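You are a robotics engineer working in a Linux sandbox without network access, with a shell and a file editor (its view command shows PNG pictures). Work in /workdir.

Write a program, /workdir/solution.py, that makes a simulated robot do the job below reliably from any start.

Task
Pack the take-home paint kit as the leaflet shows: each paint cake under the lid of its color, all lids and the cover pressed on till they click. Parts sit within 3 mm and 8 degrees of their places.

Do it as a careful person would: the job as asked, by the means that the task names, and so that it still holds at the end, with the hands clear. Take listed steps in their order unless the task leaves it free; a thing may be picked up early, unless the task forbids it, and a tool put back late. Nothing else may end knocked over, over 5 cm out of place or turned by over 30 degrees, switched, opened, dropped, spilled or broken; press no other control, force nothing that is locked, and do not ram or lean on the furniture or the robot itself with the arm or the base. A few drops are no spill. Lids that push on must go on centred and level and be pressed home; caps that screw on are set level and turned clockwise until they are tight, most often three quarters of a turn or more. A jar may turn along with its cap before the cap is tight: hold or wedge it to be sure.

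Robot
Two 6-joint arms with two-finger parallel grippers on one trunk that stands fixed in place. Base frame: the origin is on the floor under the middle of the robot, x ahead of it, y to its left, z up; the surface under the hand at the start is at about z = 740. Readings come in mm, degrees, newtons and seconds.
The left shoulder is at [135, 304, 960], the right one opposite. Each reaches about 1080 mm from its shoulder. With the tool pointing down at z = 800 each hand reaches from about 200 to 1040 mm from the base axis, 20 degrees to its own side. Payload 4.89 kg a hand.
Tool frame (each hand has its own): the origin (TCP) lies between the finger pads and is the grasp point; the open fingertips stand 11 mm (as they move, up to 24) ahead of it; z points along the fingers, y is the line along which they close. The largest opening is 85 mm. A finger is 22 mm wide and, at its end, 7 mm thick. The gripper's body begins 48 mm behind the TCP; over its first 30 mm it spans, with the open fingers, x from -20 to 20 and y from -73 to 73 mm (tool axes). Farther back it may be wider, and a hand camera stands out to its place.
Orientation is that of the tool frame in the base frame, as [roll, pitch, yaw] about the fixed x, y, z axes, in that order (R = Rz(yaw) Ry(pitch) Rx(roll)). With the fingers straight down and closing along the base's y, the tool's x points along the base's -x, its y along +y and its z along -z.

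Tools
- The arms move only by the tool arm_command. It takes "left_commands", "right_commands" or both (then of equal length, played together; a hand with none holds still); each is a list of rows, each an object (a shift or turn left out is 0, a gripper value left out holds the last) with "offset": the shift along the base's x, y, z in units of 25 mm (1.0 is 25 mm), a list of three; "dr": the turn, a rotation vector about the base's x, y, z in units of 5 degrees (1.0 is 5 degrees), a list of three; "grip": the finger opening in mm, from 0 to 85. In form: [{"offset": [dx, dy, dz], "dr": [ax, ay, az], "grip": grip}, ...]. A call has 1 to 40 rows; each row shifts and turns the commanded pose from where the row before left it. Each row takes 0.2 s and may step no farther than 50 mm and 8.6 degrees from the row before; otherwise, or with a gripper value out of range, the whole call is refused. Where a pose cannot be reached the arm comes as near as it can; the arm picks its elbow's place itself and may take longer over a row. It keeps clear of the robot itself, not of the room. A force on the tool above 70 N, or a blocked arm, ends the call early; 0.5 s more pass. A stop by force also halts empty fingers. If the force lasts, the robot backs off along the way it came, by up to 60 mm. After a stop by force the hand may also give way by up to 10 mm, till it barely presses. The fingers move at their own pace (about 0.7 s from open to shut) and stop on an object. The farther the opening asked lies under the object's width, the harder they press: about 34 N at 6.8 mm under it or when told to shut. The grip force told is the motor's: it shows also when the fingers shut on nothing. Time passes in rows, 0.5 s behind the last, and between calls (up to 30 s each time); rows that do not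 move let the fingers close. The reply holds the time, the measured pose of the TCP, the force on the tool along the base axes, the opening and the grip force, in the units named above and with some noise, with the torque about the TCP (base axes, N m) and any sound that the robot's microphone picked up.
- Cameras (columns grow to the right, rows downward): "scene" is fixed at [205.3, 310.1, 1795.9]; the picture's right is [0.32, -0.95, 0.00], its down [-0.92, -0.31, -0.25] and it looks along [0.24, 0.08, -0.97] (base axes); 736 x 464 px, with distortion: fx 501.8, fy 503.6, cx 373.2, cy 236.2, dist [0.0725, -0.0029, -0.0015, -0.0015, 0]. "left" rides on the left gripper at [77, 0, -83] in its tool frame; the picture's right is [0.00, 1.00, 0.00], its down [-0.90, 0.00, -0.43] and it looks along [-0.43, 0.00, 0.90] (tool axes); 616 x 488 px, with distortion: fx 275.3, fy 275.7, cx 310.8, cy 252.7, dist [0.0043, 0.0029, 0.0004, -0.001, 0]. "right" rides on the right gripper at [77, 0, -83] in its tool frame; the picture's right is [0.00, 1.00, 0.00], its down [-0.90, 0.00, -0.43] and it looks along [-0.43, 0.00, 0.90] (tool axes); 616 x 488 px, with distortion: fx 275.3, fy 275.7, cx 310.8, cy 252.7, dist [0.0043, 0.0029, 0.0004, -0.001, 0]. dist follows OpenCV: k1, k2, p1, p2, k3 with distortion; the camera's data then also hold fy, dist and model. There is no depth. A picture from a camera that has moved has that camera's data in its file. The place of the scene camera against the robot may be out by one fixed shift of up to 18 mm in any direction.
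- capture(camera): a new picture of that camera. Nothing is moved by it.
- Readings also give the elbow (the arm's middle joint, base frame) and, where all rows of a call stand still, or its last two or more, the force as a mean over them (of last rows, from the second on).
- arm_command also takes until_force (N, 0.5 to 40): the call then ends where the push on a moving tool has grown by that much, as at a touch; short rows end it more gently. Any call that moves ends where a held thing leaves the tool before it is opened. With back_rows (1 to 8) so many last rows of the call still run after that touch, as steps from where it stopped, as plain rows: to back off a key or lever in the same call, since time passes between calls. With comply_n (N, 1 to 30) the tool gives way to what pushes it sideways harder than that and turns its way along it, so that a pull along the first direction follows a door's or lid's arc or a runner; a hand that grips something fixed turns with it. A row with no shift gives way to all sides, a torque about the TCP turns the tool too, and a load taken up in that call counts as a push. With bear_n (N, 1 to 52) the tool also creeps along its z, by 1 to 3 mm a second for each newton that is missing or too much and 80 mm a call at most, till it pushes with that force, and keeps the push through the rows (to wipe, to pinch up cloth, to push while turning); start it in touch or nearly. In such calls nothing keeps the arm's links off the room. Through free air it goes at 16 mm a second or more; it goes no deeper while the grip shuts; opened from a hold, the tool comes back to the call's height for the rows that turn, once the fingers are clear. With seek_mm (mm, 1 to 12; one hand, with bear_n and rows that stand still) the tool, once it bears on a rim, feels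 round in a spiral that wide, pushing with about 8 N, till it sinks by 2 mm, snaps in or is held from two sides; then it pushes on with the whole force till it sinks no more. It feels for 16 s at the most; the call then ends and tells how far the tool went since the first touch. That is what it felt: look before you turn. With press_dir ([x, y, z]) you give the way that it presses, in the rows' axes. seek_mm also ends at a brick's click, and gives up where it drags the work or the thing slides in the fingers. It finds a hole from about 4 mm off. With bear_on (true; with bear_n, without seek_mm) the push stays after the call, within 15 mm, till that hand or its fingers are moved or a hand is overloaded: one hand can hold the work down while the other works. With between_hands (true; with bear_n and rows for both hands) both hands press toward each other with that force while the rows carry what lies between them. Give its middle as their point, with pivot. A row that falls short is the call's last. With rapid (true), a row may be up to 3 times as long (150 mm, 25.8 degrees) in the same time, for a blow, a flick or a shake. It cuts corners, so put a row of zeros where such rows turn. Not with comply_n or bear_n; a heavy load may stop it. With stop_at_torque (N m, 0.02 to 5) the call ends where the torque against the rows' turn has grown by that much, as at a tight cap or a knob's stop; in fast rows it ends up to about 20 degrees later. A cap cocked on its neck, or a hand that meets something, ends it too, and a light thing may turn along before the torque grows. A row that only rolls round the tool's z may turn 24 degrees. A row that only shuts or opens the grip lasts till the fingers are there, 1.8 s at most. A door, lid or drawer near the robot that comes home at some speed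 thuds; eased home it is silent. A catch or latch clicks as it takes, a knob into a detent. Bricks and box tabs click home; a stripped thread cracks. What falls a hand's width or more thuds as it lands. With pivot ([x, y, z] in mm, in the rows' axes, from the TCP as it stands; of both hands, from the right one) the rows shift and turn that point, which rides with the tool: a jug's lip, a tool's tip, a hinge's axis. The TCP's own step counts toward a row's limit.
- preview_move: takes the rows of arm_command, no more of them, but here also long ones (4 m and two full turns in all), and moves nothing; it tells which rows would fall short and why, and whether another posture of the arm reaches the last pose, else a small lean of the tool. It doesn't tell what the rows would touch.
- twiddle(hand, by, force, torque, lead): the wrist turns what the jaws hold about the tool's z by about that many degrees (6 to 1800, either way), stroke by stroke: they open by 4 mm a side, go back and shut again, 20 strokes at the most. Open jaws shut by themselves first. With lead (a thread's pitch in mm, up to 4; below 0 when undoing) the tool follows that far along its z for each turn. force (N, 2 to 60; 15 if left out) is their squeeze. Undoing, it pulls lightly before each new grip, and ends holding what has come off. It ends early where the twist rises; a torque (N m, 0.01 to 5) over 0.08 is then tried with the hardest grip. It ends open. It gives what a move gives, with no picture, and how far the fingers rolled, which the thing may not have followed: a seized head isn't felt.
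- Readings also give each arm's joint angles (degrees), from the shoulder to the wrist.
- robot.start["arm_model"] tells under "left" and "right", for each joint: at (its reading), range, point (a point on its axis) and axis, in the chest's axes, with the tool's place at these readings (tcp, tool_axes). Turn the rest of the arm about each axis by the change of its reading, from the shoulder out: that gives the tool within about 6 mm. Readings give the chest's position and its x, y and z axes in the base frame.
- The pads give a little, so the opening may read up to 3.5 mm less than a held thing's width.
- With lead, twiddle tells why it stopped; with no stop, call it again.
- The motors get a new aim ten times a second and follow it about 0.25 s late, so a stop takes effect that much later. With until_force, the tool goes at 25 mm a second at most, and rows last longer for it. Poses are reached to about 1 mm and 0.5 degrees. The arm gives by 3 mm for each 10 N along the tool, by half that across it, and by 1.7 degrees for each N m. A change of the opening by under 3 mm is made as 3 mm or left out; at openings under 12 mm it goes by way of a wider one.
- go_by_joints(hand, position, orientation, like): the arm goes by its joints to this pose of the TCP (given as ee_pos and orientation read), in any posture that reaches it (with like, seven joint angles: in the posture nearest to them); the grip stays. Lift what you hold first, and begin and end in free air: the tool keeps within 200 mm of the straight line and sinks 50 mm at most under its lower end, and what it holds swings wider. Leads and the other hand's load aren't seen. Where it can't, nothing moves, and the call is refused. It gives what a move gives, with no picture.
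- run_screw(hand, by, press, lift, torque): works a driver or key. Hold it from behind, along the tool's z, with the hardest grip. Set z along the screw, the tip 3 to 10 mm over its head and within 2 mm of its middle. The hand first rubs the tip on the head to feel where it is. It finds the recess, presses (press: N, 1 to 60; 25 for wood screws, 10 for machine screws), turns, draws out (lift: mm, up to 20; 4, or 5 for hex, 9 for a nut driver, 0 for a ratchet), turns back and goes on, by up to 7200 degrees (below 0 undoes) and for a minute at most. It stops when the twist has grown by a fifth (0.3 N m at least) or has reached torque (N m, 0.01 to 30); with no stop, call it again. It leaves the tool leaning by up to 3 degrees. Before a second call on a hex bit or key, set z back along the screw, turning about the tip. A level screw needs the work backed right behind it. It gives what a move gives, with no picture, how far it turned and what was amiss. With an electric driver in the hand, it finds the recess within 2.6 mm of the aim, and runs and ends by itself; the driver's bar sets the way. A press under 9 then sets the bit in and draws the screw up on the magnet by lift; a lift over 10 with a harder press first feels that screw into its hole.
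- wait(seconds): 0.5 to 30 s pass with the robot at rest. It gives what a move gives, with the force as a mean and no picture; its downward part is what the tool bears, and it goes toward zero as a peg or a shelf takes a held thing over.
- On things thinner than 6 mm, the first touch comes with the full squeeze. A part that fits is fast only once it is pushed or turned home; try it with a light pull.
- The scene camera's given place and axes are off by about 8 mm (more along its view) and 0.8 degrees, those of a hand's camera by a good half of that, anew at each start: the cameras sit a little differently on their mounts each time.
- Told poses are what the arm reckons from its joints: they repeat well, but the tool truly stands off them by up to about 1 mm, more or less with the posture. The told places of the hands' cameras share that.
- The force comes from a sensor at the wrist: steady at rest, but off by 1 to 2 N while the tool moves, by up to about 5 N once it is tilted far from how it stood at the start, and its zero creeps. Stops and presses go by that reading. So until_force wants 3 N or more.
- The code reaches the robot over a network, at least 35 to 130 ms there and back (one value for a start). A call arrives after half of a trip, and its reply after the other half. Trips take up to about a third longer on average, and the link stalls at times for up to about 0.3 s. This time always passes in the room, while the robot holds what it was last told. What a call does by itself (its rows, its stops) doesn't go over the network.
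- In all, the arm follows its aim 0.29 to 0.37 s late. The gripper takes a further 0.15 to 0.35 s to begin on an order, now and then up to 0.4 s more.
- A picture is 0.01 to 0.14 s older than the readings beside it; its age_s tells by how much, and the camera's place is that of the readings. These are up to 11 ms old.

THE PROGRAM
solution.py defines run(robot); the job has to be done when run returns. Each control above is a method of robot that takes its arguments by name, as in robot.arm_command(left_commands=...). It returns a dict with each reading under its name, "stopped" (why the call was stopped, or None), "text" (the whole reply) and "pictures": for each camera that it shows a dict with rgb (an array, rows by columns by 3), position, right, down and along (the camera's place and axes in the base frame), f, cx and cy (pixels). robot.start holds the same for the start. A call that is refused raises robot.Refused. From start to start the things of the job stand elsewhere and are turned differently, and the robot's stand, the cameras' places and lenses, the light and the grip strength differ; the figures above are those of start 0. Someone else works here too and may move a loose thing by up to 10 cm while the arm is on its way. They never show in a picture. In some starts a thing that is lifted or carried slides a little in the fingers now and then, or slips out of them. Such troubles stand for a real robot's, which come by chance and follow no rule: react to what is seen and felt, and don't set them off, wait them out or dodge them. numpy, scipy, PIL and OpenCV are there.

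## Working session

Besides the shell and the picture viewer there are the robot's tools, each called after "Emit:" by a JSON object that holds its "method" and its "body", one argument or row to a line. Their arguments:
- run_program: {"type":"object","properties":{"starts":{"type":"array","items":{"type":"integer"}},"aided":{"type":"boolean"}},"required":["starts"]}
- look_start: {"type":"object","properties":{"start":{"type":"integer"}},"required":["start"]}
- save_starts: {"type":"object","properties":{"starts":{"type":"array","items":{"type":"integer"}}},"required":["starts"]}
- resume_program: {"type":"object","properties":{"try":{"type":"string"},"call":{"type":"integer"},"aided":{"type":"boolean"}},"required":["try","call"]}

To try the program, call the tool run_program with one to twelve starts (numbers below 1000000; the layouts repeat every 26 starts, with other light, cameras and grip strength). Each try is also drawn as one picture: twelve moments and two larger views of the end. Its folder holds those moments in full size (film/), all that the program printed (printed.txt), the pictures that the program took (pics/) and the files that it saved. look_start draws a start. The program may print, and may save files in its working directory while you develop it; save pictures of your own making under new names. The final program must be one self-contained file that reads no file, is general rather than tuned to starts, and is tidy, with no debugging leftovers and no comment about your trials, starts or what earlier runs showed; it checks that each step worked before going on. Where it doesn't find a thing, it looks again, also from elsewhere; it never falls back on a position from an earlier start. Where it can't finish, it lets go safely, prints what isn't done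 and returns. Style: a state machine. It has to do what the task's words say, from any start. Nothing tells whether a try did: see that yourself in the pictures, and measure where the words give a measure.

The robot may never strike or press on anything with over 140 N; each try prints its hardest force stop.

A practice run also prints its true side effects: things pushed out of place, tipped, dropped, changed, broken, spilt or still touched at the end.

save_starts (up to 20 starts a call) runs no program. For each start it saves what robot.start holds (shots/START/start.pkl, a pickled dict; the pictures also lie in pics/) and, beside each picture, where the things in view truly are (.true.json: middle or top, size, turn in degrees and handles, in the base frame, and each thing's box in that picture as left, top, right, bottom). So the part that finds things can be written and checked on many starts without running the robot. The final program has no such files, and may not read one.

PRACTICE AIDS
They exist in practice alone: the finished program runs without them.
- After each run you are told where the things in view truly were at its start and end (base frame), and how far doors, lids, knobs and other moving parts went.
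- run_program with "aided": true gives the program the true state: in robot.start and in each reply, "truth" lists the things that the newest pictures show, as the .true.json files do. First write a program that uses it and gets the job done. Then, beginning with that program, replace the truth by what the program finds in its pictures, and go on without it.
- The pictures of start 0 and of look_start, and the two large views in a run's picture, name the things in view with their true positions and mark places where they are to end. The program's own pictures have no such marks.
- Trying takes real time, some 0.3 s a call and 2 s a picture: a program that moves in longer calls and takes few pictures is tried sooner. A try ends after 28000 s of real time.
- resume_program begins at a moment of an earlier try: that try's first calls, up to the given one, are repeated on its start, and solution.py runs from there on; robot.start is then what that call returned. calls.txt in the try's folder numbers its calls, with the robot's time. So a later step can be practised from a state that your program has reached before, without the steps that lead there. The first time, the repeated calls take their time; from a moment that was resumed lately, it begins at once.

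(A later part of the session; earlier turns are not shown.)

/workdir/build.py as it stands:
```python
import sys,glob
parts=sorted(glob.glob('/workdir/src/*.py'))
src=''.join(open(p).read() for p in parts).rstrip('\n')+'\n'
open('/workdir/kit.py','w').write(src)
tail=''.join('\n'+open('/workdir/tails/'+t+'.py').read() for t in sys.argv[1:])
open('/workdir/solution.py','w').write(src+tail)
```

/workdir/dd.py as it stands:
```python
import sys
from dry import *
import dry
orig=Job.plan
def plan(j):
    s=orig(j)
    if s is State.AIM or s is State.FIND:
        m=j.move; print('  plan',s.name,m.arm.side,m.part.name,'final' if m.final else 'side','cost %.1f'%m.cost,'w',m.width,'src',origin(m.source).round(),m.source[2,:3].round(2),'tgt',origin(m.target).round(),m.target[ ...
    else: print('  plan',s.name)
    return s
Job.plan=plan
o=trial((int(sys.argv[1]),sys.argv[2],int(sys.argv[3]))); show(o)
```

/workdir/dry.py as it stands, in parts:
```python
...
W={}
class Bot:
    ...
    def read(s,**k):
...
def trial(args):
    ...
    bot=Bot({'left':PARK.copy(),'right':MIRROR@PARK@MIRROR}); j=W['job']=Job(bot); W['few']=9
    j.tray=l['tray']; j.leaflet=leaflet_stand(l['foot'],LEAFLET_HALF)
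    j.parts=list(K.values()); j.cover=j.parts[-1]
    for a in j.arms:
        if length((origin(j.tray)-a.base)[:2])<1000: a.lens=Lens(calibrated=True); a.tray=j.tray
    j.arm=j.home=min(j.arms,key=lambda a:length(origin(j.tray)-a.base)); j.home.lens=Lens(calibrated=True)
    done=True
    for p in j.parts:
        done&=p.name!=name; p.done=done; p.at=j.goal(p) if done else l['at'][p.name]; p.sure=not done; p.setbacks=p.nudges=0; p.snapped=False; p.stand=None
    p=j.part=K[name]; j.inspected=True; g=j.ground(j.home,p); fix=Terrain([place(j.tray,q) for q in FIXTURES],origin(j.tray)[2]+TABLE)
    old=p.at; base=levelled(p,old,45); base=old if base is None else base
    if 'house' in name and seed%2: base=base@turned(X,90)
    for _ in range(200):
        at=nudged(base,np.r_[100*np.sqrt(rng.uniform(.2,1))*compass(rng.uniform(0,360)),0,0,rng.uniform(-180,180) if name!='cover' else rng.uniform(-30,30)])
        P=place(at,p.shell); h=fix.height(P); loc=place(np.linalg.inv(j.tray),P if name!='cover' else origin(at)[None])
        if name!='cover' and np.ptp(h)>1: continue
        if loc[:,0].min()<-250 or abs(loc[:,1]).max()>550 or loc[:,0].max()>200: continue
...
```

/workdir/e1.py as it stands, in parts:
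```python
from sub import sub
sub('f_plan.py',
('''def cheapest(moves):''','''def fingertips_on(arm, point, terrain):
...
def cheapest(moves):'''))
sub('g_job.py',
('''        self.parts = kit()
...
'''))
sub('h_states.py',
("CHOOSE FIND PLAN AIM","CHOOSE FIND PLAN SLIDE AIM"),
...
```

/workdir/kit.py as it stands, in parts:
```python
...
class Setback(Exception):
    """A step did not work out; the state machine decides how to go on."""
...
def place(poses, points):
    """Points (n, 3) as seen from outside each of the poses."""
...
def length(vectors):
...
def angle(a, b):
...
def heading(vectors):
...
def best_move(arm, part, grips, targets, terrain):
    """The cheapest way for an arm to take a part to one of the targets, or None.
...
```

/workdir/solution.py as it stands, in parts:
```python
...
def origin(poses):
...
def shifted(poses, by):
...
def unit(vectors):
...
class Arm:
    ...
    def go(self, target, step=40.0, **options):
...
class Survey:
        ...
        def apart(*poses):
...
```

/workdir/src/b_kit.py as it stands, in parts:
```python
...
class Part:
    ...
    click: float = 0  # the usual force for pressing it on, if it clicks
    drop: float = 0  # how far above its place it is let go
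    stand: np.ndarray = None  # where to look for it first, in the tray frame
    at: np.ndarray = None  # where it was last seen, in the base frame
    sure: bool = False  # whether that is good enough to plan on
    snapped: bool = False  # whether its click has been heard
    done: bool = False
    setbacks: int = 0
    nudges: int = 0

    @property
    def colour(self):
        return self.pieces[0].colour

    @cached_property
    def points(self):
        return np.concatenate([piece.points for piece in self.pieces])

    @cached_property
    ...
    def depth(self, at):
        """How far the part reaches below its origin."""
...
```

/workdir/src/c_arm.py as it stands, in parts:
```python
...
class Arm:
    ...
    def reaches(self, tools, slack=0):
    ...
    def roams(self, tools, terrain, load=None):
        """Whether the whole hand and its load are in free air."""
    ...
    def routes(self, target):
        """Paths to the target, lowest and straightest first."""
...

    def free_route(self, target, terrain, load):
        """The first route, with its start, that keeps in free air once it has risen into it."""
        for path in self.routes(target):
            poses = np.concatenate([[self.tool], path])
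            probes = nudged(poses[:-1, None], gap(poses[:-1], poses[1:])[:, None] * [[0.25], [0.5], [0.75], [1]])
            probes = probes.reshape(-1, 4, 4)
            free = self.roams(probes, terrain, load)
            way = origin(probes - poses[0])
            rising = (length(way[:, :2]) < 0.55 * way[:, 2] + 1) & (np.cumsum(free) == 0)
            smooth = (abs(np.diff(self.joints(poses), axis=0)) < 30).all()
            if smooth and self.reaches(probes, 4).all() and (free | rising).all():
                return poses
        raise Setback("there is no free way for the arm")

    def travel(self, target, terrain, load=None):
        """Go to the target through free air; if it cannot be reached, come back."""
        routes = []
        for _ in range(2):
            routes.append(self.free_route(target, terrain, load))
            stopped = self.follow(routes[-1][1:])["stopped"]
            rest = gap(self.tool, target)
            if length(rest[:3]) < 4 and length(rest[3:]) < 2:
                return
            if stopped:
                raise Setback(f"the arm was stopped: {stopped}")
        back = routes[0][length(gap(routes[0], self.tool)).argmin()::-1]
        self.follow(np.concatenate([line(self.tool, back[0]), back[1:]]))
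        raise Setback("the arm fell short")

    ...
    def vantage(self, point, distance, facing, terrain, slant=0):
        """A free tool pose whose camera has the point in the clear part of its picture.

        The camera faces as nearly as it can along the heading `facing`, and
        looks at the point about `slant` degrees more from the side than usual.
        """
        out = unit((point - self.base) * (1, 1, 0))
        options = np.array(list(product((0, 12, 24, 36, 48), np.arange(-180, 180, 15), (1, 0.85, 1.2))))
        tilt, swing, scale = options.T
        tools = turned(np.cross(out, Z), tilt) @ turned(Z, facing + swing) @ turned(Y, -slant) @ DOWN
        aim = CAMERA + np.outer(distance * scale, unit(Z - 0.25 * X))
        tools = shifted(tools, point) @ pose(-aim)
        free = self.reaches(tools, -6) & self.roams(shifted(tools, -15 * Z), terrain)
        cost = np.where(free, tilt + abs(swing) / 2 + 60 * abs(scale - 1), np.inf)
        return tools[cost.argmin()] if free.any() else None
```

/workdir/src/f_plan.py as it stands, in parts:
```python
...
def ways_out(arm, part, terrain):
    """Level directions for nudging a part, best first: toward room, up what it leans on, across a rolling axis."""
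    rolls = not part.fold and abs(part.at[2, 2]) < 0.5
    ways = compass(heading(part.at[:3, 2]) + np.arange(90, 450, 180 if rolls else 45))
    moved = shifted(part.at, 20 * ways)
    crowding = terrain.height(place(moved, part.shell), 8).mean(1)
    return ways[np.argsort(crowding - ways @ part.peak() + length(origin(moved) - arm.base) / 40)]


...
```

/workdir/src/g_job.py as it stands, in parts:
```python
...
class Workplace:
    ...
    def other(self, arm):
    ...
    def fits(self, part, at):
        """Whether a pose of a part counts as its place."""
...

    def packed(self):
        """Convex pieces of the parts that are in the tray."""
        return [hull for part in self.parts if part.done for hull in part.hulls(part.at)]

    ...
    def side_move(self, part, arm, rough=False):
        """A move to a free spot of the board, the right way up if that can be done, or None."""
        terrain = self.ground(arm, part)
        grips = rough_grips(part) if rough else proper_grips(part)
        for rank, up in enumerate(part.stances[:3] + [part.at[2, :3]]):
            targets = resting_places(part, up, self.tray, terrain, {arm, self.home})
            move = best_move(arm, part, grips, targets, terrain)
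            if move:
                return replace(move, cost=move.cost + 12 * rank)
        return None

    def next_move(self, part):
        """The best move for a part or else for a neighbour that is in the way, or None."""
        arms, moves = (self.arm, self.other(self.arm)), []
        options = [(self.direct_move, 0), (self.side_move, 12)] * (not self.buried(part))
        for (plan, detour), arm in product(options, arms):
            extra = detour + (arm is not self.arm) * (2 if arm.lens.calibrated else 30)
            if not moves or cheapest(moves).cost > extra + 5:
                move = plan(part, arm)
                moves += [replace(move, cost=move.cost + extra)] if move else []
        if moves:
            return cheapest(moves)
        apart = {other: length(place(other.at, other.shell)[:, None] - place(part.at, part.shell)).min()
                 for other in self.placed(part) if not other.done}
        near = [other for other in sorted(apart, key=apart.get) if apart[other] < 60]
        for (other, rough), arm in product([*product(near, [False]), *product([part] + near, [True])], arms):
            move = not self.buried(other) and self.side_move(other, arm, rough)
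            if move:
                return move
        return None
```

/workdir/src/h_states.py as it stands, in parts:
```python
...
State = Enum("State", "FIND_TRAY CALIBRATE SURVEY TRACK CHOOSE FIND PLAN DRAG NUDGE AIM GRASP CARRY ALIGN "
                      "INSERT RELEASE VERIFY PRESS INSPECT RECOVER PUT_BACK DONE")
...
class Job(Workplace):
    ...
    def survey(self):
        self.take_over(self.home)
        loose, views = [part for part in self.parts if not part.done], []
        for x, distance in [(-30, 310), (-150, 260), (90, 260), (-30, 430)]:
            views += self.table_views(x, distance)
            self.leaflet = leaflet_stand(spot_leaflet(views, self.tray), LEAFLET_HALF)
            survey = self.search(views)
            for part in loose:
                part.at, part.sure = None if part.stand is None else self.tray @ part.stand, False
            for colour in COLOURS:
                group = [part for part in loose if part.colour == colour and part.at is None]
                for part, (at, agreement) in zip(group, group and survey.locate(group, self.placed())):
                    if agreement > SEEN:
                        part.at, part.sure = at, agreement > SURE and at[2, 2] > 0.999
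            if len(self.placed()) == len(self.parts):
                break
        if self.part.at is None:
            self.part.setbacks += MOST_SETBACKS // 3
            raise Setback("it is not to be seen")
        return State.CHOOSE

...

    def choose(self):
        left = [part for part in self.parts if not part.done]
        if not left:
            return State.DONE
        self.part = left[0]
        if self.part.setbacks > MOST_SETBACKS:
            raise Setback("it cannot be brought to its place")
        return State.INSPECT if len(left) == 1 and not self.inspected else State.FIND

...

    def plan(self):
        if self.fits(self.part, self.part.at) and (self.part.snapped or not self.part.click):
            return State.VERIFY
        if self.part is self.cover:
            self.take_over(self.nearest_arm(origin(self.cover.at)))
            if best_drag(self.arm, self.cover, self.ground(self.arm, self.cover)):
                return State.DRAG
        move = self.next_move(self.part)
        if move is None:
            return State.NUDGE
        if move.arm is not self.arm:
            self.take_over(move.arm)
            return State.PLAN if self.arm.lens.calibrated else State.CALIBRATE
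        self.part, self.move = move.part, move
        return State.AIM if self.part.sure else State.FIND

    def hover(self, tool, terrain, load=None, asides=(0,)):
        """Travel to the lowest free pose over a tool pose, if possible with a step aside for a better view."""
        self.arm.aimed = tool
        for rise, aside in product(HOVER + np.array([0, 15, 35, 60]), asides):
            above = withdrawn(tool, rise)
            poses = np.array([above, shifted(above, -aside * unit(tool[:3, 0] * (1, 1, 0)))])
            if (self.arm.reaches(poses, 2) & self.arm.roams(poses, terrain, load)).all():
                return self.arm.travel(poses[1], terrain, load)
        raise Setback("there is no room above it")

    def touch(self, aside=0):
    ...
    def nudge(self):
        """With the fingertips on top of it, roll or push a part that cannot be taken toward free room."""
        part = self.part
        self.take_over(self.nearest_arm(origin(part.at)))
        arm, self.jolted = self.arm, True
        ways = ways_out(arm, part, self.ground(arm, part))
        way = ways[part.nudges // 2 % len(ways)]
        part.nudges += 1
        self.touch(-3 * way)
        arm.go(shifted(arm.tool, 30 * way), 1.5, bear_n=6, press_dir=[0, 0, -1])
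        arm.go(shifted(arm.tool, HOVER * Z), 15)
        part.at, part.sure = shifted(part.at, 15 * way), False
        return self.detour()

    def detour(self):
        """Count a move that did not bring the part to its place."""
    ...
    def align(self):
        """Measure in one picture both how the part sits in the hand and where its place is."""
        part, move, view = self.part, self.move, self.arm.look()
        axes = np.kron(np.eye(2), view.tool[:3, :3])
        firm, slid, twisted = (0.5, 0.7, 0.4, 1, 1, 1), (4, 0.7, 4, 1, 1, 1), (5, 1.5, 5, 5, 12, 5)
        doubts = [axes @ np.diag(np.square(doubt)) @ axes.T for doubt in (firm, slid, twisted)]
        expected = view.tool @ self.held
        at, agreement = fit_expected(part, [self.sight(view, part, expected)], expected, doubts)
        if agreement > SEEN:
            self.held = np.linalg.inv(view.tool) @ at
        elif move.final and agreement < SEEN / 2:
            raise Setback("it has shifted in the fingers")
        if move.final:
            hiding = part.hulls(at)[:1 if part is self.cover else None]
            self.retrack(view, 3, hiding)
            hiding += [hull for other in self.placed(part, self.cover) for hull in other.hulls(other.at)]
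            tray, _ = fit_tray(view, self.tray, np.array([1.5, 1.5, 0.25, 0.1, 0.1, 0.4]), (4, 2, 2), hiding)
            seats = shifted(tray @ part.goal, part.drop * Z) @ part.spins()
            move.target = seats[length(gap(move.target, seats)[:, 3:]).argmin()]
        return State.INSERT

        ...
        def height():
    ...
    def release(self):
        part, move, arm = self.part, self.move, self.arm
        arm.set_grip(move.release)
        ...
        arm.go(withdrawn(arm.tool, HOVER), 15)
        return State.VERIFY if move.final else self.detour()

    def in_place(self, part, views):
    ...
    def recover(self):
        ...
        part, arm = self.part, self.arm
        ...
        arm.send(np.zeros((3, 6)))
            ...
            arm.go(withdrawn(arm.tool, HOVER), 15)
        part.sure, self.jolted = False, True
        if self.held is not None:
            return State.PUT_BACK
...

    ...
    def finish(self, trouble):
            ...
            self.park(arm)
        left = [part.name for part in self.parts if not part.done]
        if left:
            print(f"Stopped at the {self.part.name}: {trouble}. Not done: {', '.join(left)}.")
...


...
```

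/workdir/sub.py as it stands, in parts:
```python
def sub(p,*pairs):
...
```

```bash
cd /workdir && cat > ed.py <<'E'
from sub import sub
sub('c_arm.py',
('''    def free_route(self, target, terrain, load):
        """The first route, with its start, that keeps in free air once it has risen into it."""
''','''    def free_route(self, target, terrain, load=None):
        """The first route, with its start, that keeps in free air once it has risen into it, or None."""
'''),
('''                return poses
        raise Setback("there is no free way for the arm")
''','''                return poses
        return None
'''),
('''            routes.append(self.free_route(target, terrain, load))
''','''            routes.append(self.free_route(target, terrain, load))
            if routes[-1] is None:
                raise Setback("there is no free way for the arm")
'''),
('''        """A free tool pose whose camera has the point in the clear part of its picture.
''','''        """A tool pose that the arm can get to, with the point in the clear part of its picture, or None.
'''),
('''        cost = np.where(free, tilt + abs(swing) / 2 + 60 * abs(scale - 1), np.inf)
        return tools[cost.argmin()] if free.any() else None
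''','''        cost = tilt + abs(swing) / 2 + 60 * abs(scale - 1)
        best = tools[free][cost[free].argsort()[:20]]
        return next((tool for tool in best if self.free_route(tool, terrain) is not None), None)
'''))
sub('h_states.py',
('''            if (self.arm.reaches(poses, 2) & self.arm.roams(poses, terrain, load)).all():
                return self.arm.travel(poses[1], terrain, load)
        raise Setback("there is no room above it")
''','''            free = (self.arm.reaches(poses, 2) & self.arm.roams(poses, terrain, load)).all()
            if free and self.arm.free_route(poses[1], terrain, load) is not None:
                return self.arm.travel(poses[1], terrain, load)
        raise Setback("the hand cannot get above it")
'''),
('''    def choose(self):
        left = [part for part in self.parts if not part.done]
''','''    def choose(self):
        left = self.unpacked()
'''),
('''    def plan(self):
        if self.fits(''','''    def plan(self):
        if self.part is not self.unpacked()[0]:  # it was only in the way, and its turn comes later
            return State.CHOOSE
        if self.fits('''),
('''        loose, views = [part for part in self.parts if not part.done], []
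''','''        loose, views = self.unpacked(), []
'''),
('''        left = [part.name for part in self.parts if not part.done]
''','''        left = [part.name for part in self.unpacked()]
'''),
('''        return State.VERIFY if move.final else self.detour()
''','''        if move.final:
            return State.VERIFY
        part.rests.append(part.at)
        return self.detour()
'''))
sub('b_kit.py',
('''    nudges: int = 0
''','''    nudges: int = 0
    rests: list = field(default_factory=list)  # the poses in which it has been set aside
'''))
sub('g_job.py',
('''    def packed(self):
''','''    def unpacked(self):
        """The parts still to be packed, in their order."""
        return [part for part in self.parts if not part.done]

    def packed(self):
'''),
('''        """A move to a free spot of the board, the right way up if that can be done, or None."""
''','''        """A move to a new pose on a free spot of the board, the right way up if that can be done, or None."""
'''),
('''            move = best_move(arm, part, grips, targets, terrain)
            if move:
''','''            for rest in part.rests:
                targets = targets[angle(targets[:, :3, 2], rest[:3, 2]) > 50 * (rank > 0) - 1]
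            move = best_move(arm, part, grips, targets, terrain)
            if move:
'''))
E
cat sub.py; grep -n "field" src/*.py | head
```

```text
def sub(p,*pairs):
    p='/workdir/src/'+p; s=open(p).read()
    for a,b in pairs:
        assert s.count(a)==1,(p,a,s.count(a))
        s=s.replace(a,b)
    open(p,'w').write(s)
src/a_base.py:13:from dataclasses import dataclass, field, replace
src/d_view.py:7:    mount: np.ndarray = field(default_factory=lambda: np.zeros(6))
src/d_view.py:8:    gain: np.ndarray = field(default_factory=lambda: np.ones(3))
```

```bash
cd /workdir && python - <<'E'
s=open('ed.py').read()
s=s.replace('''            for rest in part.rests:
                targets = targets[angle(targets[:, :3, 2], rest[:3, 2]) > 50 * (rank > 0) - 1]
''','''            for rest in part.rests if rank else ():  # lying like that has not helped before
                targets = targets[angle(targets[:, :3, 2], rest[:3, 2]) > 50]
''').replace('A move to a new pose on a free spot','A move to a free spot')
open('ed.py','w').write(s)
E
python ed.py && python build.py && cp solution_plain_031.py solution.py && sed -i 's/p.setbacks=p.nudges=0;/p.setbacks=p.nudges=0; p.rests=[];/' dry.py
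export OMP_NUM_THREADS=1 OPENBLAS_NUM_THREADS=1; python dd.py 12 house 1; python dd.py 1 house 1; python dd.py 0 house 3; python dd.py 14 cover 3; python dd.py 2 "green cake" 1
```

```text
  plan AIM left cover side cost 3.1 w 14 src [524. 831. 808.] [0. 0. 1.] tgt [551. 832. 808.] [0. 0. 1.] hd 0.0 tray [505. 546. 769.] 0.0
  plan AIM left brush side cost 3.9 w 15 src [360. 637. 759.] [-1. -0. -0.] tgt [553. 150. 759.] [-1. -0.  0.] hd 0.0 tray [505. 546. 769.] 0.0
  plan FIND left cover side cost 3.1 w 14 src [551. 832. 808.] [0. 0. 1.] tgt [551. 832. 808.] [0. 0. 1.] hd 0.0 tray [505. 546. 769.] 0.0
  plan CHOOSE
  plan AIM left cover side cost 3.1 w 14 src [551. 832. 808.] [0. 0. 1.] tgt [551. 832. 808.] [0. 0. 1.] hd 0.0 tray [505. 546. 769.] 0.0
  plan FIND left cover side cost 3.1 w 14 src [551. 832. 808.] [0. 0. 1.] tgt [551. 832. 808.] [0. 0. 1.] hd 0.0 tray [505. 546. 769.] 0.0
  plan CHOOSE
  plan AIM left cover side cost 3.1 w 14 src [551. 832. 808.] [0. 0. 1.] tgt [551. 832. 808.] [0. 0. 1.] hd 0.0 tray [505. 546. 769.] 0.0
  plan FIND left cover side cost 3.1 w 14 src [551. 832. 808.] [0. 0. 1.] tgt [551. 832. 808.] [0. 0. 1.] hd 0.0 tray [505. 546. 769.] 0.0
  plan CHOOSE
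  plan AIM left cover side cost 3.1 w 14 src [551. 832. 808.] [0. 0. 1.] tgt [551. 832. 808.] [0. 0. 1.] hd 0.0 tray [505. 546. 769.] 0.0
  plan FIND left cover side cost 3.1 w 14 src [551. 832. 808.] [0. 0. 1.] tgt [551. 832. 808.] [0. 0. 1.] hd 0.0 tray [505. 546. 769.] 0.0
  plan CHOOSE
  plan AIM left cover side cost 3.1 w 14 src [551. 832. 808.] [0. 0. 1.] tgt [551. 832. 808.] [0. 0. 1.] hd 0.0 tray [505. 546. 769.] 0.0
  plan FIND left cover side cost 3.1 w 14 src [551. 832. 808.] [0. 0. 1.] tgt [551. 832. 808.] [0. 0. 1.] hd 0.0 tray [505. 546. 769.] 0.0
  plan CHOOSE
  plan AIM left cover side cost 3.1 w 14 src [551. 832. 808.] [0. 0. 1.] tgt [551. 832. 808.] [0. 0. 1.] hd 0.0 tray [505. 546. 769.] 0.0
  plan FIND left cover side cost 3.1 w 14 src [551. 832. 808.] [0. 0. 1.] tgt [551. 832. 808.] [0. 0. 1.] hd 0.0 tray [505. 546. 769.] 0.0
  plan CHOOSE
  plan AIM left cover side cost 3.1 w 14 src [551. 832. 808.] [0. 0. 1.] tgt [551. 832. 808.] [0. 0. 1.] hd 0.0 tray [505. 546. 769.] 0.0
  plan FIND left cover side cost 3.1 w 14 src [551. 832. 808.] [0. 0. 1.] tgt [551. 832. 808.] [0. 0. 1.] hd 0.0 tray [505. 546. 769.] 0.0
  plan CHOOSE
  plan AIM left cover side cost 3.1 w 14 src [551. 832. 808.] [0. 0. 1.] tgt [551. 832. 808.] [0. 0. 1.] hd 0.0 tray [505. 546. 769.] 0.0
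  plan FIND left cover side cost 3.1 w 14 src [551. 832. 808.] [0. 0. 1.] tgt [551. 832. 808.] [0. 0. 1.] hd 0.0 tray [505. 546. 769.] 0.0
  plan CHOOSE
  plan AIM left cover side cost 3.1 w 14 src [551. 832. 808.] [0. 0. 1.] tgt [551. 832. 808.] [0. 0. 1.] hd 0.0 tray [505. 546. 769.] 0.0
  plan FIND left cover side cost 3.1 w 14 src [551. 832. 808.] [0. 0. 1.] tgt [551. 832. 808.] [0. 0. 1.] hd 0.0 tray [505. 546. 769.] 0.0
  plan CHOOSE
  plan AIM left cover side cost 3.1 w 14 src [551. 832. 808.] [0. 0. 1.] tgt [551. 832. 808.] [0. 0. 1.] hd 0.0 tray [505. 546. 769.] 0.0
  plan FIND left cover side cost 3.1 w 14 src [551. 832. 808.] [0. 0. 1.] tgt [551. 832. 808.] [0. 0. 1.] hd 0.0 tray [505. 546. 769.] 0.0
  plan CHOOSE
  plan AIM left cover side cost 3.1 w 14 src [551. 832. 808.] [0. 0. 1.] tgt [551. 832. 808.] [0. 0. 1.] hd 0.0 tray [505. 546. 769.] 0.0
  plan FIND left cover side cost 3.1 w 14 src [551. 832. 808.] [0. 0. 1.] tgt [551. 832. 808.] [0. 0. 1.] hd 0.0 tray [505. 546. 769.] 0.0
  plan CHOOSE
  plan AIM left cover side cost 3.1 w 14 src [551. 832. 808.] [0. 0. 1.] tgt [551. 832. 808.] [0. 0. 1.] hd 0.0 tray [505. 546. 769.] 0.0
  plan FIND left cover side cost 3.1 w 14 src [551. 832. 808.] [0. 0. 1.] tgt [551. 832. 808.] [0. 0. 1.] hd 0.0 tray [505. 546. 769.] 0.0
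  plan CHOOSE
  plan AIM left cover side cost 3.1 w 14 src [551. 832. 808.] [0. 0. 1.] tgt [551. 832. 808.] [0. 0. 1.] hd 0.0 tray [505. 546. 769.] 0.0
  plan FIND left cover side cost 3.1 w 14 src [551. 832. 808.] [0. 0. 1.] tgt [551. 832. 808.] [0. 0. 1.] hd 0.0 tray [505. 546. 769.] 0.0
  plan CHOOSE
  plan AIM left cover side cost 3.1 w 14 src [551. 832. 808.] [0. 0. 1.] tgt [551. 832. 808.] [0. 0. 1.] hd 0.0 tray [505. 546. 769.] 0.0
  plan FIND left cover side cost 3.1 w 14 src [551. 832. 808.] [0. 0. 1.] tgt [551. 832. 808.] [0. 0. 1.] hd 0.0 tray [505. 546. 769.] 0.0
  plan CHOOSE
  plan AIM left cover side cost 3.1 w 14 src [551. 832. 808.] [0. 0. 1.] tgt [551. 832. 808.] [0. 0. 1.] hd 0.0 tray [505. 546. 769.] 0.0
  plan FIND left cover side cost 3.1 w 14 src [551. 832. 808.] [0. 0. 1.] tgt [551. 832. 808.] [0. 0. 1.] hd 0.0 tray [505. 546. 769.] 0.0
  plan CHOOSE
  plan AIM left cover side cost 3.1 w 14 src [551. 832. 808.] [0. 0. 1.] tgt [551. 832. 808.] [0. 0. 1.] hd 0.0 tray [505. 546. 769.] 0.0
  plan FIND left cover side cost 3.1 w 14 src [551. 832. 808.] [0. 0. 1.] tgt [551. 832. 808.] [0. 0. 1.] hd 0.0 tray [505. 546. 769.] 0.0
  plan CHOOSE
  plan AIM left cover side cost 3.1 w 14 src [551. 832. 808.] [0. 0. 1.] tgt [551. 832. 808.] [0. 0. 1.] hd 0.0 tray [505. 546. 769.] 0.0
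  plan FIND left cover side cost 3.1 w 14 src [551. 832. 808.] [0. 0. 1.] tgt [551. 832. 808.] [0. 0. 1.] hd 0.0 tray [505. 546. 769.] 0.0
  plan CHOOSE
  plan AIM left cover side cost 3.1 w 14 src [551. 832. 808.] [0. 0. 1.] tgt [551. 832. 808.] [0. 0. 1.] hd 0.0 tray [505. 546. 769.] 0.0
  plan FIND left cover side cost 3.1 w 14 src [551. 832. 808.] [0. 0. 1.] tgt [551. 832. 808.] [0. 0. 1.] hd 0.0 tray [505. 546. 769.] 0.0
  plan CHOOSE
  plan AIM left cover side cost 3.1 w 14 src [551. 832. 808.] [0. 0. 1.] tgt [551. 832. 808.] [0. 0. 1.] hd 0.0 tray [505. 546. 769.] 0.0
  plan FIND left cover side cost 3.1 w 14 src [551. 832. 808.] [0. 0. 1.] tgt [551. 832. 808.] [0. 0. 1.] hd 0.0 tray [505. 546. 769.] 0.0
  plan CHOOSE
  plan AIM left cover side cost 3.1 w 14 src [551. 832. 808.] [0. 0. 1.] tgt [551. 832. 808.] [0. 0. 1.] hd 0.0 tray [505. 546. 769.] 0.0
  plan FIND left cover side cost 3.1 w 14 src [551. 832. 808.] [0. 0. 1.] tgt [551. 832. 808.] [0. 0. 1.] hd 0.0 tray [505. 546. 769.] 0.0
  plan CHOOSE
  plan AIM left cover side cost 3.1 w 14 src [551. 832. 808.] [0. 0. 1.] tgt [551. 832. 808.] [0. 0. 1.] hd 0.0 tray [505. 546. 769.] 0.0
  plan FIND left cover side cost 3.1 w 14 src [551. 832. 808.] [0. 0. 1.] tgt [551. 832. 808.] [0. 0. 1.] hd 0.0 tray [505. 546. 769.] 0.0
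12 house 1 LOOP [419. 724. 754.] side x22
  plan AIM left house side cost 41.1 w 38 src [421. 673. 755.] [ 0. -1.  0.] tgt [595. 121. 755.] [ 0. -1. -0.] hd -15.0 tray [505. 495. 770.] -0.0
  plan AIM left house side cost 40.5 w 38 src [595. 121. 755.] [ 0. -1. -0.] tgt [574. 209. 755.] [ 0. -1. -0.] hd 45.0 tray [505. 495. 770.] -0.0
  plan AIM left house side cost 23.7 w 38 src [574. 209. 755.] [-0.  1. -0.] tgt [529.  99. 772.] [0. 0. 1.] hd 0.0 tray [505. 495. 770.] -0.0
  plan AIM left house final cost 3.3 w 6 src [529.  99. 772.] [0. 0. 1.] tgt [527. 397. 777.] [0. 0. 1.] hd 0.0 tray [505. 495. 770.] -0.0
1 house 1 ok [421. 673. 755.] side x3
  plan AIM left house side cost 40.4 w 38 src [440. 664. 756.] [ 0. -1.  0.] tgt [530. 165. 756.] [ 0. -1. -0.] hd -15.0 tray [505. 495. 771.] 0.0
  plan AIM left house side cost 40.5 w 38 src [530. 165. 756.] [ 0. -1. -0.] tgt [596. 209. 756.] [ 0. -1. -0.] hd 45.0 tray [505. 495. 771.] 0.0
  plan AIM left house side cost 23.8 w 38 src [596. 209. 756.] [-0.  1. -0.] tgt [596. 209. 773.] [0. 0. 1.] hd 0.0 tray [505. 495. 771.] 0.0
  plan AIM left house final cost 3.2 w 6 src [596. 209. 773.] [0. 0. 1.] tgt [527. 398. 778.] [0. 0. 1.] hd 0.0 tray [505. 495. 771.] 0.0
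0 house 3 ok [440. 664. 756.] side x3
  plan NUDGE
  plan NUDGE
14 cover 3 FAIL [1106.  170.  808.] nudge x2; find l: the camera cannot get near it x9
  plan AIM left green cake final cost 9.8 w 32 src [ 299. -170.  757.] [-1. -0.  0.] tgt [837. 127. 772.] [0. 0. 1.] hd 0.0 tray [778.  64. 771.] -45.0
2 green cake 1 ok [ 299. -170.  757.] 
```

```bash
cd /workdir && cat > ed.py <<'E'
from sub import sub
sub('g_job.py',
('''if apart[other] < 60]''','''if apart[other] < 60 and len(other.rests) < 2]'''))
sub('h_states.py',
('''        part.sure, self.jolted = False, True
''','''        if not arm.reaches(arm.tool):  # stretched out so far that no route begins there
            arm.go(shifted(arm.tool, 60 * unit(arm.base - origin(arm.tool))), 15)
        part.sure, self.jolted = False, True
'''))
E
python ed.py && python build.py && cp solution_plain_031.py solution.py
export OMP_NUM_THREADS=1 OPENBLAS_NUM_THREADS=1; python dd.py 12 house 1 | cut -c1-150 | tail -12; python dd.py 14 cover 3 | cut -c1-150| tail
```

```text
  plan AIM left cover side cost 3.1 w 14 src [524. 831. 808.] [0. 0. 1.] tgt [551. 832. 808.] [0. 0. 1.] hd 0.0 tray [505. 546. 769.] 0.0
  plan AIM left brush side cost 3.9 w 15 src [360. 637. 759.] [-1. -0. -0.] tgt [553. 150. 759.] [-1. -0.  0.] hd 0.0 tray [505. 546. 769.] 0.0
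  plan FIND left cover side cost 3.1 w 14 src [551. 832. 808.] [0. 0. 1.] tgt [551. 832. 808.] [0. 0. 1.] hd 0.0 tray [505. 546. 769.] 0.0
  plan CHOOSE
  plan AIM left cover side cost 3.1 w 14 src [551. 832. 808.] [0. 0. 1.] tgt [551. 832. 808.] [0. 0. 1.] hd 0.0 tray [505. 546. 769.] 0.0
  plan AIM left house side cost 27.5 w 44 src [419. 724. 754.] [0. 1. 0.] tgt [398. 347. 754.] [-0.  1. -0.] hd -105.0 tray [505. 546. 769.] 0.0
  plan AIM left house side cost 24.0 w 38 src [398. 347. 754.] [ 0. -1. -0.] tgt [596. 326. 771.] [0. 0. 1.] hd 0.0 tray [505. 546. 769.] 0.0
  plan AIM left house final cost 3.4 w 6 src [596. 326. 771.] [0. 0. 1.] tgt [527. 448. 776.] [0. 0. 1.] hd 0.0 tray [505. 546. 769.] 0.0
12 house 1 ok [419. 724. 754.] side x5
  plan NUDGE
  plan NUDGE
  plan NUDGE
  plan NUDGE
  plan NUDGE
  plan NUDGE
  plan NUDGE
  plan NUDGE
  plan NUDGE
14 cover 3 FAIL [1106.  170.  808.] nudge x2; find l: the camera cannot get near it x1; nudge l: the fingers cannot get at it x8
```

```bash
cd /workdir && ls runs | tail -5; ls runs/034_start127; grep -rli "someone\|somebody" runs/*/*.txt | head; tail -5 runs/034_start127/calls.txt | cut -c1-300
```

```text
033_start126
034_start107
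034_start115
034_start118
034_start127
calls.txt
film
film.png
log.txt
pics
printed.txt
solution.py
views.pkl
199 373.6 s arm_command
200 373.7 s capture
201 376.6 s arm_command
202 376.7 s capture
203 381.3 s arm_command
```

```bash
cd /workdir && time OMP_NUM_THREADS=1 OPENBLAS_NUM_THREADS=1 timeout 575 python dry.py 4 7
```

```text
26 layouts
Counter({'ok': 1396, 'FAIL': 6, 'skip': 2})
Counter({'side': 61, 'drag': 28, 'nudge': 8, 'nudge l: the fingers cannot get at it': 4, 'choose l: it cannot be brought to its place': 2, 'aim l: the hand cannot get above it': 1})
14 cover 4 FAIL [1169.  152.  808.] nudge l: the fingers cannot get at it x11
9 cover 4 FAIL [1174.  242.  810.] nudge l: the fingers cannot get at it x11
19 cover 5 FAIL [1183.  316.  808.] nudge l: the fingers cannot get at it x11
4 brush 5 FAIL [968. 215. 759.] nudge x11; choose l: it cannot be brought to its place x1
7 stick 5 FAIL [1073.  139.  761.] side x1; nudge x11; choose l: it cannot be brought to its place x1
18 cover 6 FAIL [1156.  166.  808.] nudge l: the fingers cannot get at it x11
real	8m31.170s
user	16m11.359s
sys	0m34.656s
```

```bash
cd /workdir && cat >> dd.py <<'E'
j=W['job']; inv=np.linalg.inv(j.tray)
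print('tray',origin(j.tray).round(),heading(j.tray[:3,0]).round())
for p in j.unpacked(): print(p.name,origin(inv@p.at).round(),heading((inv@p.at)[:3,2]).round(), 'dist',[round(length((origin(p.at)-a.base)[:2])) for a in j.arms])
print('leaflet foot', place(inv,j.leaflet[0]).min(0).round(), place(inv,j.leaflet[0]).max(0).round())
E
sed -i "s/    else: print('  plan',s.name)/    else: print('  plan',s.name, origin(np.linalg.inv(j.tray)@j.part.at).round())/" dd.py
export OMP_NUM_THREADS=1 OPENBLAS_NUM_THREADS=1; python dd.py 4 brush 5 | cut -c1-170; python dd.py 7 stick 5 | cut -c1-170
```

```text
  plan NUDGE [112. 120. -11.]
  plan NUDGE [126. 116. -11.]
  plan NUDGE [141. 113. -11.]
  plan NUDGE [126. 116. -11.]
  plan NUDGE [112. 120. -11.]
  plan NUDGE [126. 116. -11.]
  plan NUDGE [141. 113. -11.]
  plan NUDGE [126. 116. -11.]
  plan NUDGE [112. 120. -11.]
  plan NUDGE [126. 116. -11.]
  plan NUDGE [141. 113. -11.]
4 brush 5 FAIL [968. 215. 759.] nudge x11; choose l: it cannot be brought to its place x1
tray [856.  96. 770.] -0.0
brush [126. 116. -11.] 78.0 dist [946, 1118]
cover [ 33. 360.  39.] 176.0 dist [830, 1206]
leaflet foot [ 185. -149.  -30.] [515. 283. -20.]
  plan AIM left cover side cost 6.8 w 14 src [1060.  259.  808.] [-0. -0.  1.] tgt [ 551. -176.  808.] [0. 0. 1.] hd 0.0 tray [813.  28. 769.] -45.0
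  plan NUDGE [106. 262.  -8.]
  plan NUDGE [121. 264.  -8.]
  plan NUDGE [136. 266.  -8.]
  plan NUDGE [121. 264.  -8.]
  plan NUDGE [106. 262.  -8.]
  plan NUDGE [121. 264.  -8.]
  plan NUDGE [136. 266.  -8.]
  plan NUDGE [121. 264.  -8.]
  plan NUDGE [106. 262.  -8.]
  plan NUDGE [121. 264.  -8.]
  plan NUDGE [136. 266.  -8.]
7 stick 5 FAIL [1073.  139.  761.] side x1; nudge x11; choose l: it cannot be brought to its place x1
tray [813.  28. 769.] -45.0
stick [121. 264.  -8.] -84.0 dist [1065, 1163]
brush [-127.    1.  -11.] -89.0 dist [729, 855]
cover [ -41. -330.   39.] 0.0 dist [772, 548]
leaflet foot [ 148. -212.  -29.] [471. 215. -19.]
```

```bash
cd /workdir && cat > ed.py <<'E'
from sub import sub
sub('b_kit.py',
('''    nudges: int = 0
''','''    nudges: list = field(default_factory=list)  # the places at which it has been nudged
'''))
sub('f_plan.py',
('''    crowding = terrain.height(place(moved, part.shell), 8).mean(1)
''','''    crowding = terrain.height(place(moved, part.shell), 8).clip(part.at[2, 3] - part.depth(part.at)).mean(1)
'''))
sub('h_states.py',
('''        way = ways[part.nudges // 2 % len(ways)]
        part.nudges += 1
''','''        tries = sum(length(spot - origin(part.at)) < 8 for spot in part.nudges)
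        way = ways[tries % len(ways)]
        part.nudges.append(origin(part.at))
'''))
E
python ed.py && python build.py && cp solution_plain_031.py solution.py; sed -i 's/p.setbacks=p.nudges=0;/p.setbacks=0; p.nudges=[];/' dry.py; grep -n "nudges" tails/*.py rv.py mkres.py
export OMP_NUM_THREADS=1 OPENBLAS_NUM_THREADS=1; python dd.py 4 brush 5 | cut -c1-170; python dd.py 7 stick 5 | cut -c1-170
```

```text
  plan NUDGE [112. 120. -11.]
  plan NUDGE [126. 116. -11.]
  plan NUDGE [141. 113. -11.]
  plan AIM left brush final cost 12.6 w 15 src [1012.  205.  759.] [-1.  -0.3 -0. ] tgt [806. 139. 769.] [-1. -0.  0.] hd -90.0 tray [856.  96. 770.] -0.0
4 brush 5 ok [968. 215. 759.] nudge x3
tray [856.  96. 770.] -0.0
cover [ 33. 360.  39.] 176.0 dist [830, 1206]
leaflet foot [ 185. -149.  -30.] [515. 283. -20.]
  plan AIM left cover side cost 6.8 w 14 src [1060.  259.  808.] [-0. -0.  1.] tgt [ 551. -176.  808.] [0. 0. 1.] hd 0.0 tray [813.  28. 769.] -45.0
  plan NUDGE [106. 262.  -8.]
  plan NUDGE [ 91. 261.  -8.]
  plan NUDGE [ 76. 259.  -8.]
  plan AIM left stick final cost 13.1 w 21 src [1038.  167.  761.] [ 1.  -0.3  0. ] tgt [730.  16. 774.] [1. 0. 0.] hd -135.0 tray [813.  28. 769.] -45.0
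7 stick 5 ok [1073.  139.  761.] side x1; nudge x3
tray [813.  28. 769.] -45.0
brush [-127.    1.  -11.] -89.0 dist [729, 855]
cover [ -41. -330.   39.] 0.0 dist [772, 548]
leaflet foot [ 148. -212.  -29.] [471. 215. -19.]
```

```bash
cd /workdir && wc -l tails/*; cat tails/drop.py; cat lg.sh; time OMP_NUM_THREADS=1 OPENBLAS_NUM_THREADS=1 timeout 575 python dry.py 7 10
```

```text
   24 tails/acc.py
   19 tails/drag.py
   16 tails/drop.py
   13 tails/fool.py
   97 tails/log.py
   20 tails/survey.py
  189 total
# practice only: lets parts fall on the way, to try the recovery
_follow=Arm.follow
def follow(arm,path,**o):
    j=G['job']
    if 'rng' not in G: G['rng']=np.random.default_rng(int(np.asarray(j.robot.start['pictures']['scene']['rgb']).sum())+SALT); G['dropped']=set()
    if G['state']=='carry' and j.part.name not in G['dropped'] and len(path)>2:
        G['dropped'].add(j.part.name)
        if G['rng'].random()<RATE(j.part):
            k=int(G['rng'].integers(1,len(path))); P=np.concatenate([[arm.tool],path[:k+1]]); rows=gap(P[:-1],P[1:])
            C=[{"offset":(r[:3]/25).tolist(),"dr":(r[3:]/5).tolist(),"grip":0.0 if i<k-2 else min(85.,j.move.width+14.)} for i,r in enumerate(rows)][:40]
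            arm.readings.update(arm.robot.arm_command(**{arm.side+'_commands':C})); r=arm.send(np.zeros((1,6)))
            log('DROP',j.part.name,origin(arm.tool)); return dict(r,stopped='DROP')
    return _follow(arm,path,**o)
Arm.follow=follow
SALT=3
RATE=lambda p: 0.15 if "cake" in p.name or "lid" in p.name else 0.95 if p.name=="house" else 0.6
#!/bin/bash
# lg.sh run from to
grep -E "^ *[0-9]+ +[0-9]+ " runs/$1/log.txt | awk -v a=$2 -v b=$3 '$1>=a && $1<=b' | sed -E "s/stopped in row [0-9]+ \((left|right) hand\): //; s/the force on the tool changed by as much as was asked[^z]* z /touch z /; s/; the commanded pose[^z]* z / z /; s/'until_force'/uf/; s/ +/ /g; s/\[ /[/g; s/ \]/]/g; s/ t: .*//" | cut -c1-170
26 layouts
Counter({'ok': 1399, 'FAIL': 4, 'skip': 1})
Counter({'side': 87, 'drag': 26, 'nudge': 7, 'nudge l: the fingers cannot get at it': 3, 'find l: the camera cannot get near it': 1})
19 cover 7 FAIL [1219.  336.  808.] find l: the camera cannot get near it x11
18 cover 7 FAIL [1165.  105.  808.] nudge l: the fingers cannot get at it x11
22 cover 9 FAIL [1200.  375.  808.] nudge l: the fingers cannot get at it x11
25 cover 9 FAIL [1184.  208.  809.] nudge l: the fingers cannot get at it x11
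real	8m37.358s
user	16m25.718s
sys	0m32.718s
```

```bash
cd /workdir && grep -h "not where it was\|no longer where" runs/*/log.txt | sed -E 's/^ *[0-9. ]+//' | sort | uniq -c | sort -rn | head -20; grep -l "not where it was" runs/*/log.txt | wc -l; ls runs/*/log.txt | wc -l; sed -n 1,97p tails/log.py | cut -c1-200 | head -60
```

```text
     21 !! find house Setback('it is no longer where it was')
     10 !! aim house Setback('it is not where it was')
      7 !! aim yellow cake Setback('it is not where it was')
      5 !! aim dauber Setback('it is not where it was')
      4 !! find red cake Setback('it is no longer where it was')
      2 !! aim green lid Setback('it is not where it was')
      2 !! aim green cake Setback('it is not where it was')
      2 !! aim blue cake Setback('it is not where it was')
      1 !! find yellow cake Setback('it is no longer where it was')
      1 !! find purple cake Setback('it is no longer where it was')
      1 !! find orange lid Setback('it is no longer where it was')
      1 !! find brush Setback('it is no longer where it was')
      1 !! aim yellow lid Setback('it is not where it was')
      1 !! aim stamp Setback('it is not where it was')
      1 !! aim red lid Setback('it is not where it was')
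      1 !! aim red cake Setback('it is not where it was')
      1 !! aim blue lid Setback('it is not where it was')
23
97
import pickle,time,os,traceback
np.set_printoptions(suppress=True,linewidth=200,precision=1)
LOG=open('log.txt','w',buffering=1); REC=[]; N=[0]; G={}
def log(*a): print('%4d %5.0f'%(N[0],G['job'].arm.readings['t']),*a,file=LOG)
def _truth(part):
    T=G.get('truth') or []; T=T['things'] if isinstance(T,dict) else T
    T=[t for t in T if part.name.split()[-1] in t['name']]
    if not T or part.at is None: return ''
    t=min(T,key=lambda t:length(origin(part.at)-t['centre']))
    return 'TRUE d=%s tilt %d'%(origin(part.at)-t['centre'],t['tilt'])
_fe=fit_expected
def fit_expected(part,sights,start,doubts,tray=None):
    G['fits']=[]; r=_fe(part,sights,start,doubts,tray); F=G.pop('fits')
    R=np.kron(np.eye(2),sights[0][0].tool[:3,:3].T) if np.ndim(doubts[0])==2 else np.eye(6)
    log('     fit',part.name,' '.join('%.2f%s'%(f[1],'*'*(f is r)) for f in F),R@gap(start,r[0]))
    return r
_hv=hollow_vote
def hollow_vote(*a):
    r=_hv(*a)
    if r: G.setdefault('votes',[]).append(round(float(r),1))
    return r
_rw=right_way_round
def right_way_round(part,sights,at):
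    G['votes']=[]; r=_rw(part,sights,at)
    if part.hollow and (r is not at or at[2,2]<.7 or min(map(abs,G['votes']+[1]))<.4): log('     ends',part.name,G['votes'],'FLIP'*(r is not at))
    return r
_ft=fit_tray; _rt=Workplace.retrack
def _retrack(j,*a,**k):
    s,G['state'],t=G['state'],'retrack',j.tray; _rt(j,*a,**k); G['state']=s; (t is j.tray) or log('     retrack',gap(t,j.tray))
Workplace.retrack=_retrack
def fit_tray(view,tray,doubt,reaches,cover=()):
    r=_ft(view,tray,doubt,reaches,cover)
    if G['state'] in('align','track'): log('     tray',len(r[1][0]),gap(tray,r[0]))
    return r
_fp=fit_part
def fit_part(part,sights,start,doubt,reaches,tray=None):
    r=_fp(part,sights,start,doubt,reaches,tray)
    if 'fits' in G: G['fits'].append(r)
    if G['state']=='aim': log('     aim %.2f'%r[1],gap(start,r[0]))
    return r
_loc=Survey.locate
def _locate(s,parts,others):
    R=_loc(s,parts,others)
    for part,r in zip(parts,R): log('     locate',part.name,'%.2f'%r[1],*(() if r[0] is None else (origin(r[0]),'tilt %d'%angle(r[0][:3,2],Z))))
    return R
Survey.locate=_locate
_look=Arm.look
def look(arm):
    v=_look(arm); j=G['job']
    REC.append(dict(n=N[0],side=arm.side,tool=v.tool,opening=v.opening,state=G['state'],part=j.part.name,at={p.name:p.at for p in j.parts},done=[p.name for p in j.parts if p.done],tray=j.tray,held=j.h
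    return v
Arm.look=look
def _wrap(name):
    f=getattr(Job,name)
    def g(j):
        G['state']=name; t=time.time()
        try: r=f(j)
        except Exception as e:
            log('!!',name,j.part.name,repr(e)[:200]); G['notes'].append('%d %s %s: %s'%(N[0],name,j.part.name,'DROP' if 'DROP' in str(e) else 'SLIP' if 'held thing' in str(e) else str(e)[:40])); raise
        m=j.move; x=''
```

```bash
cd /workdir && python build.py log drop
```

```text
(no output)
```

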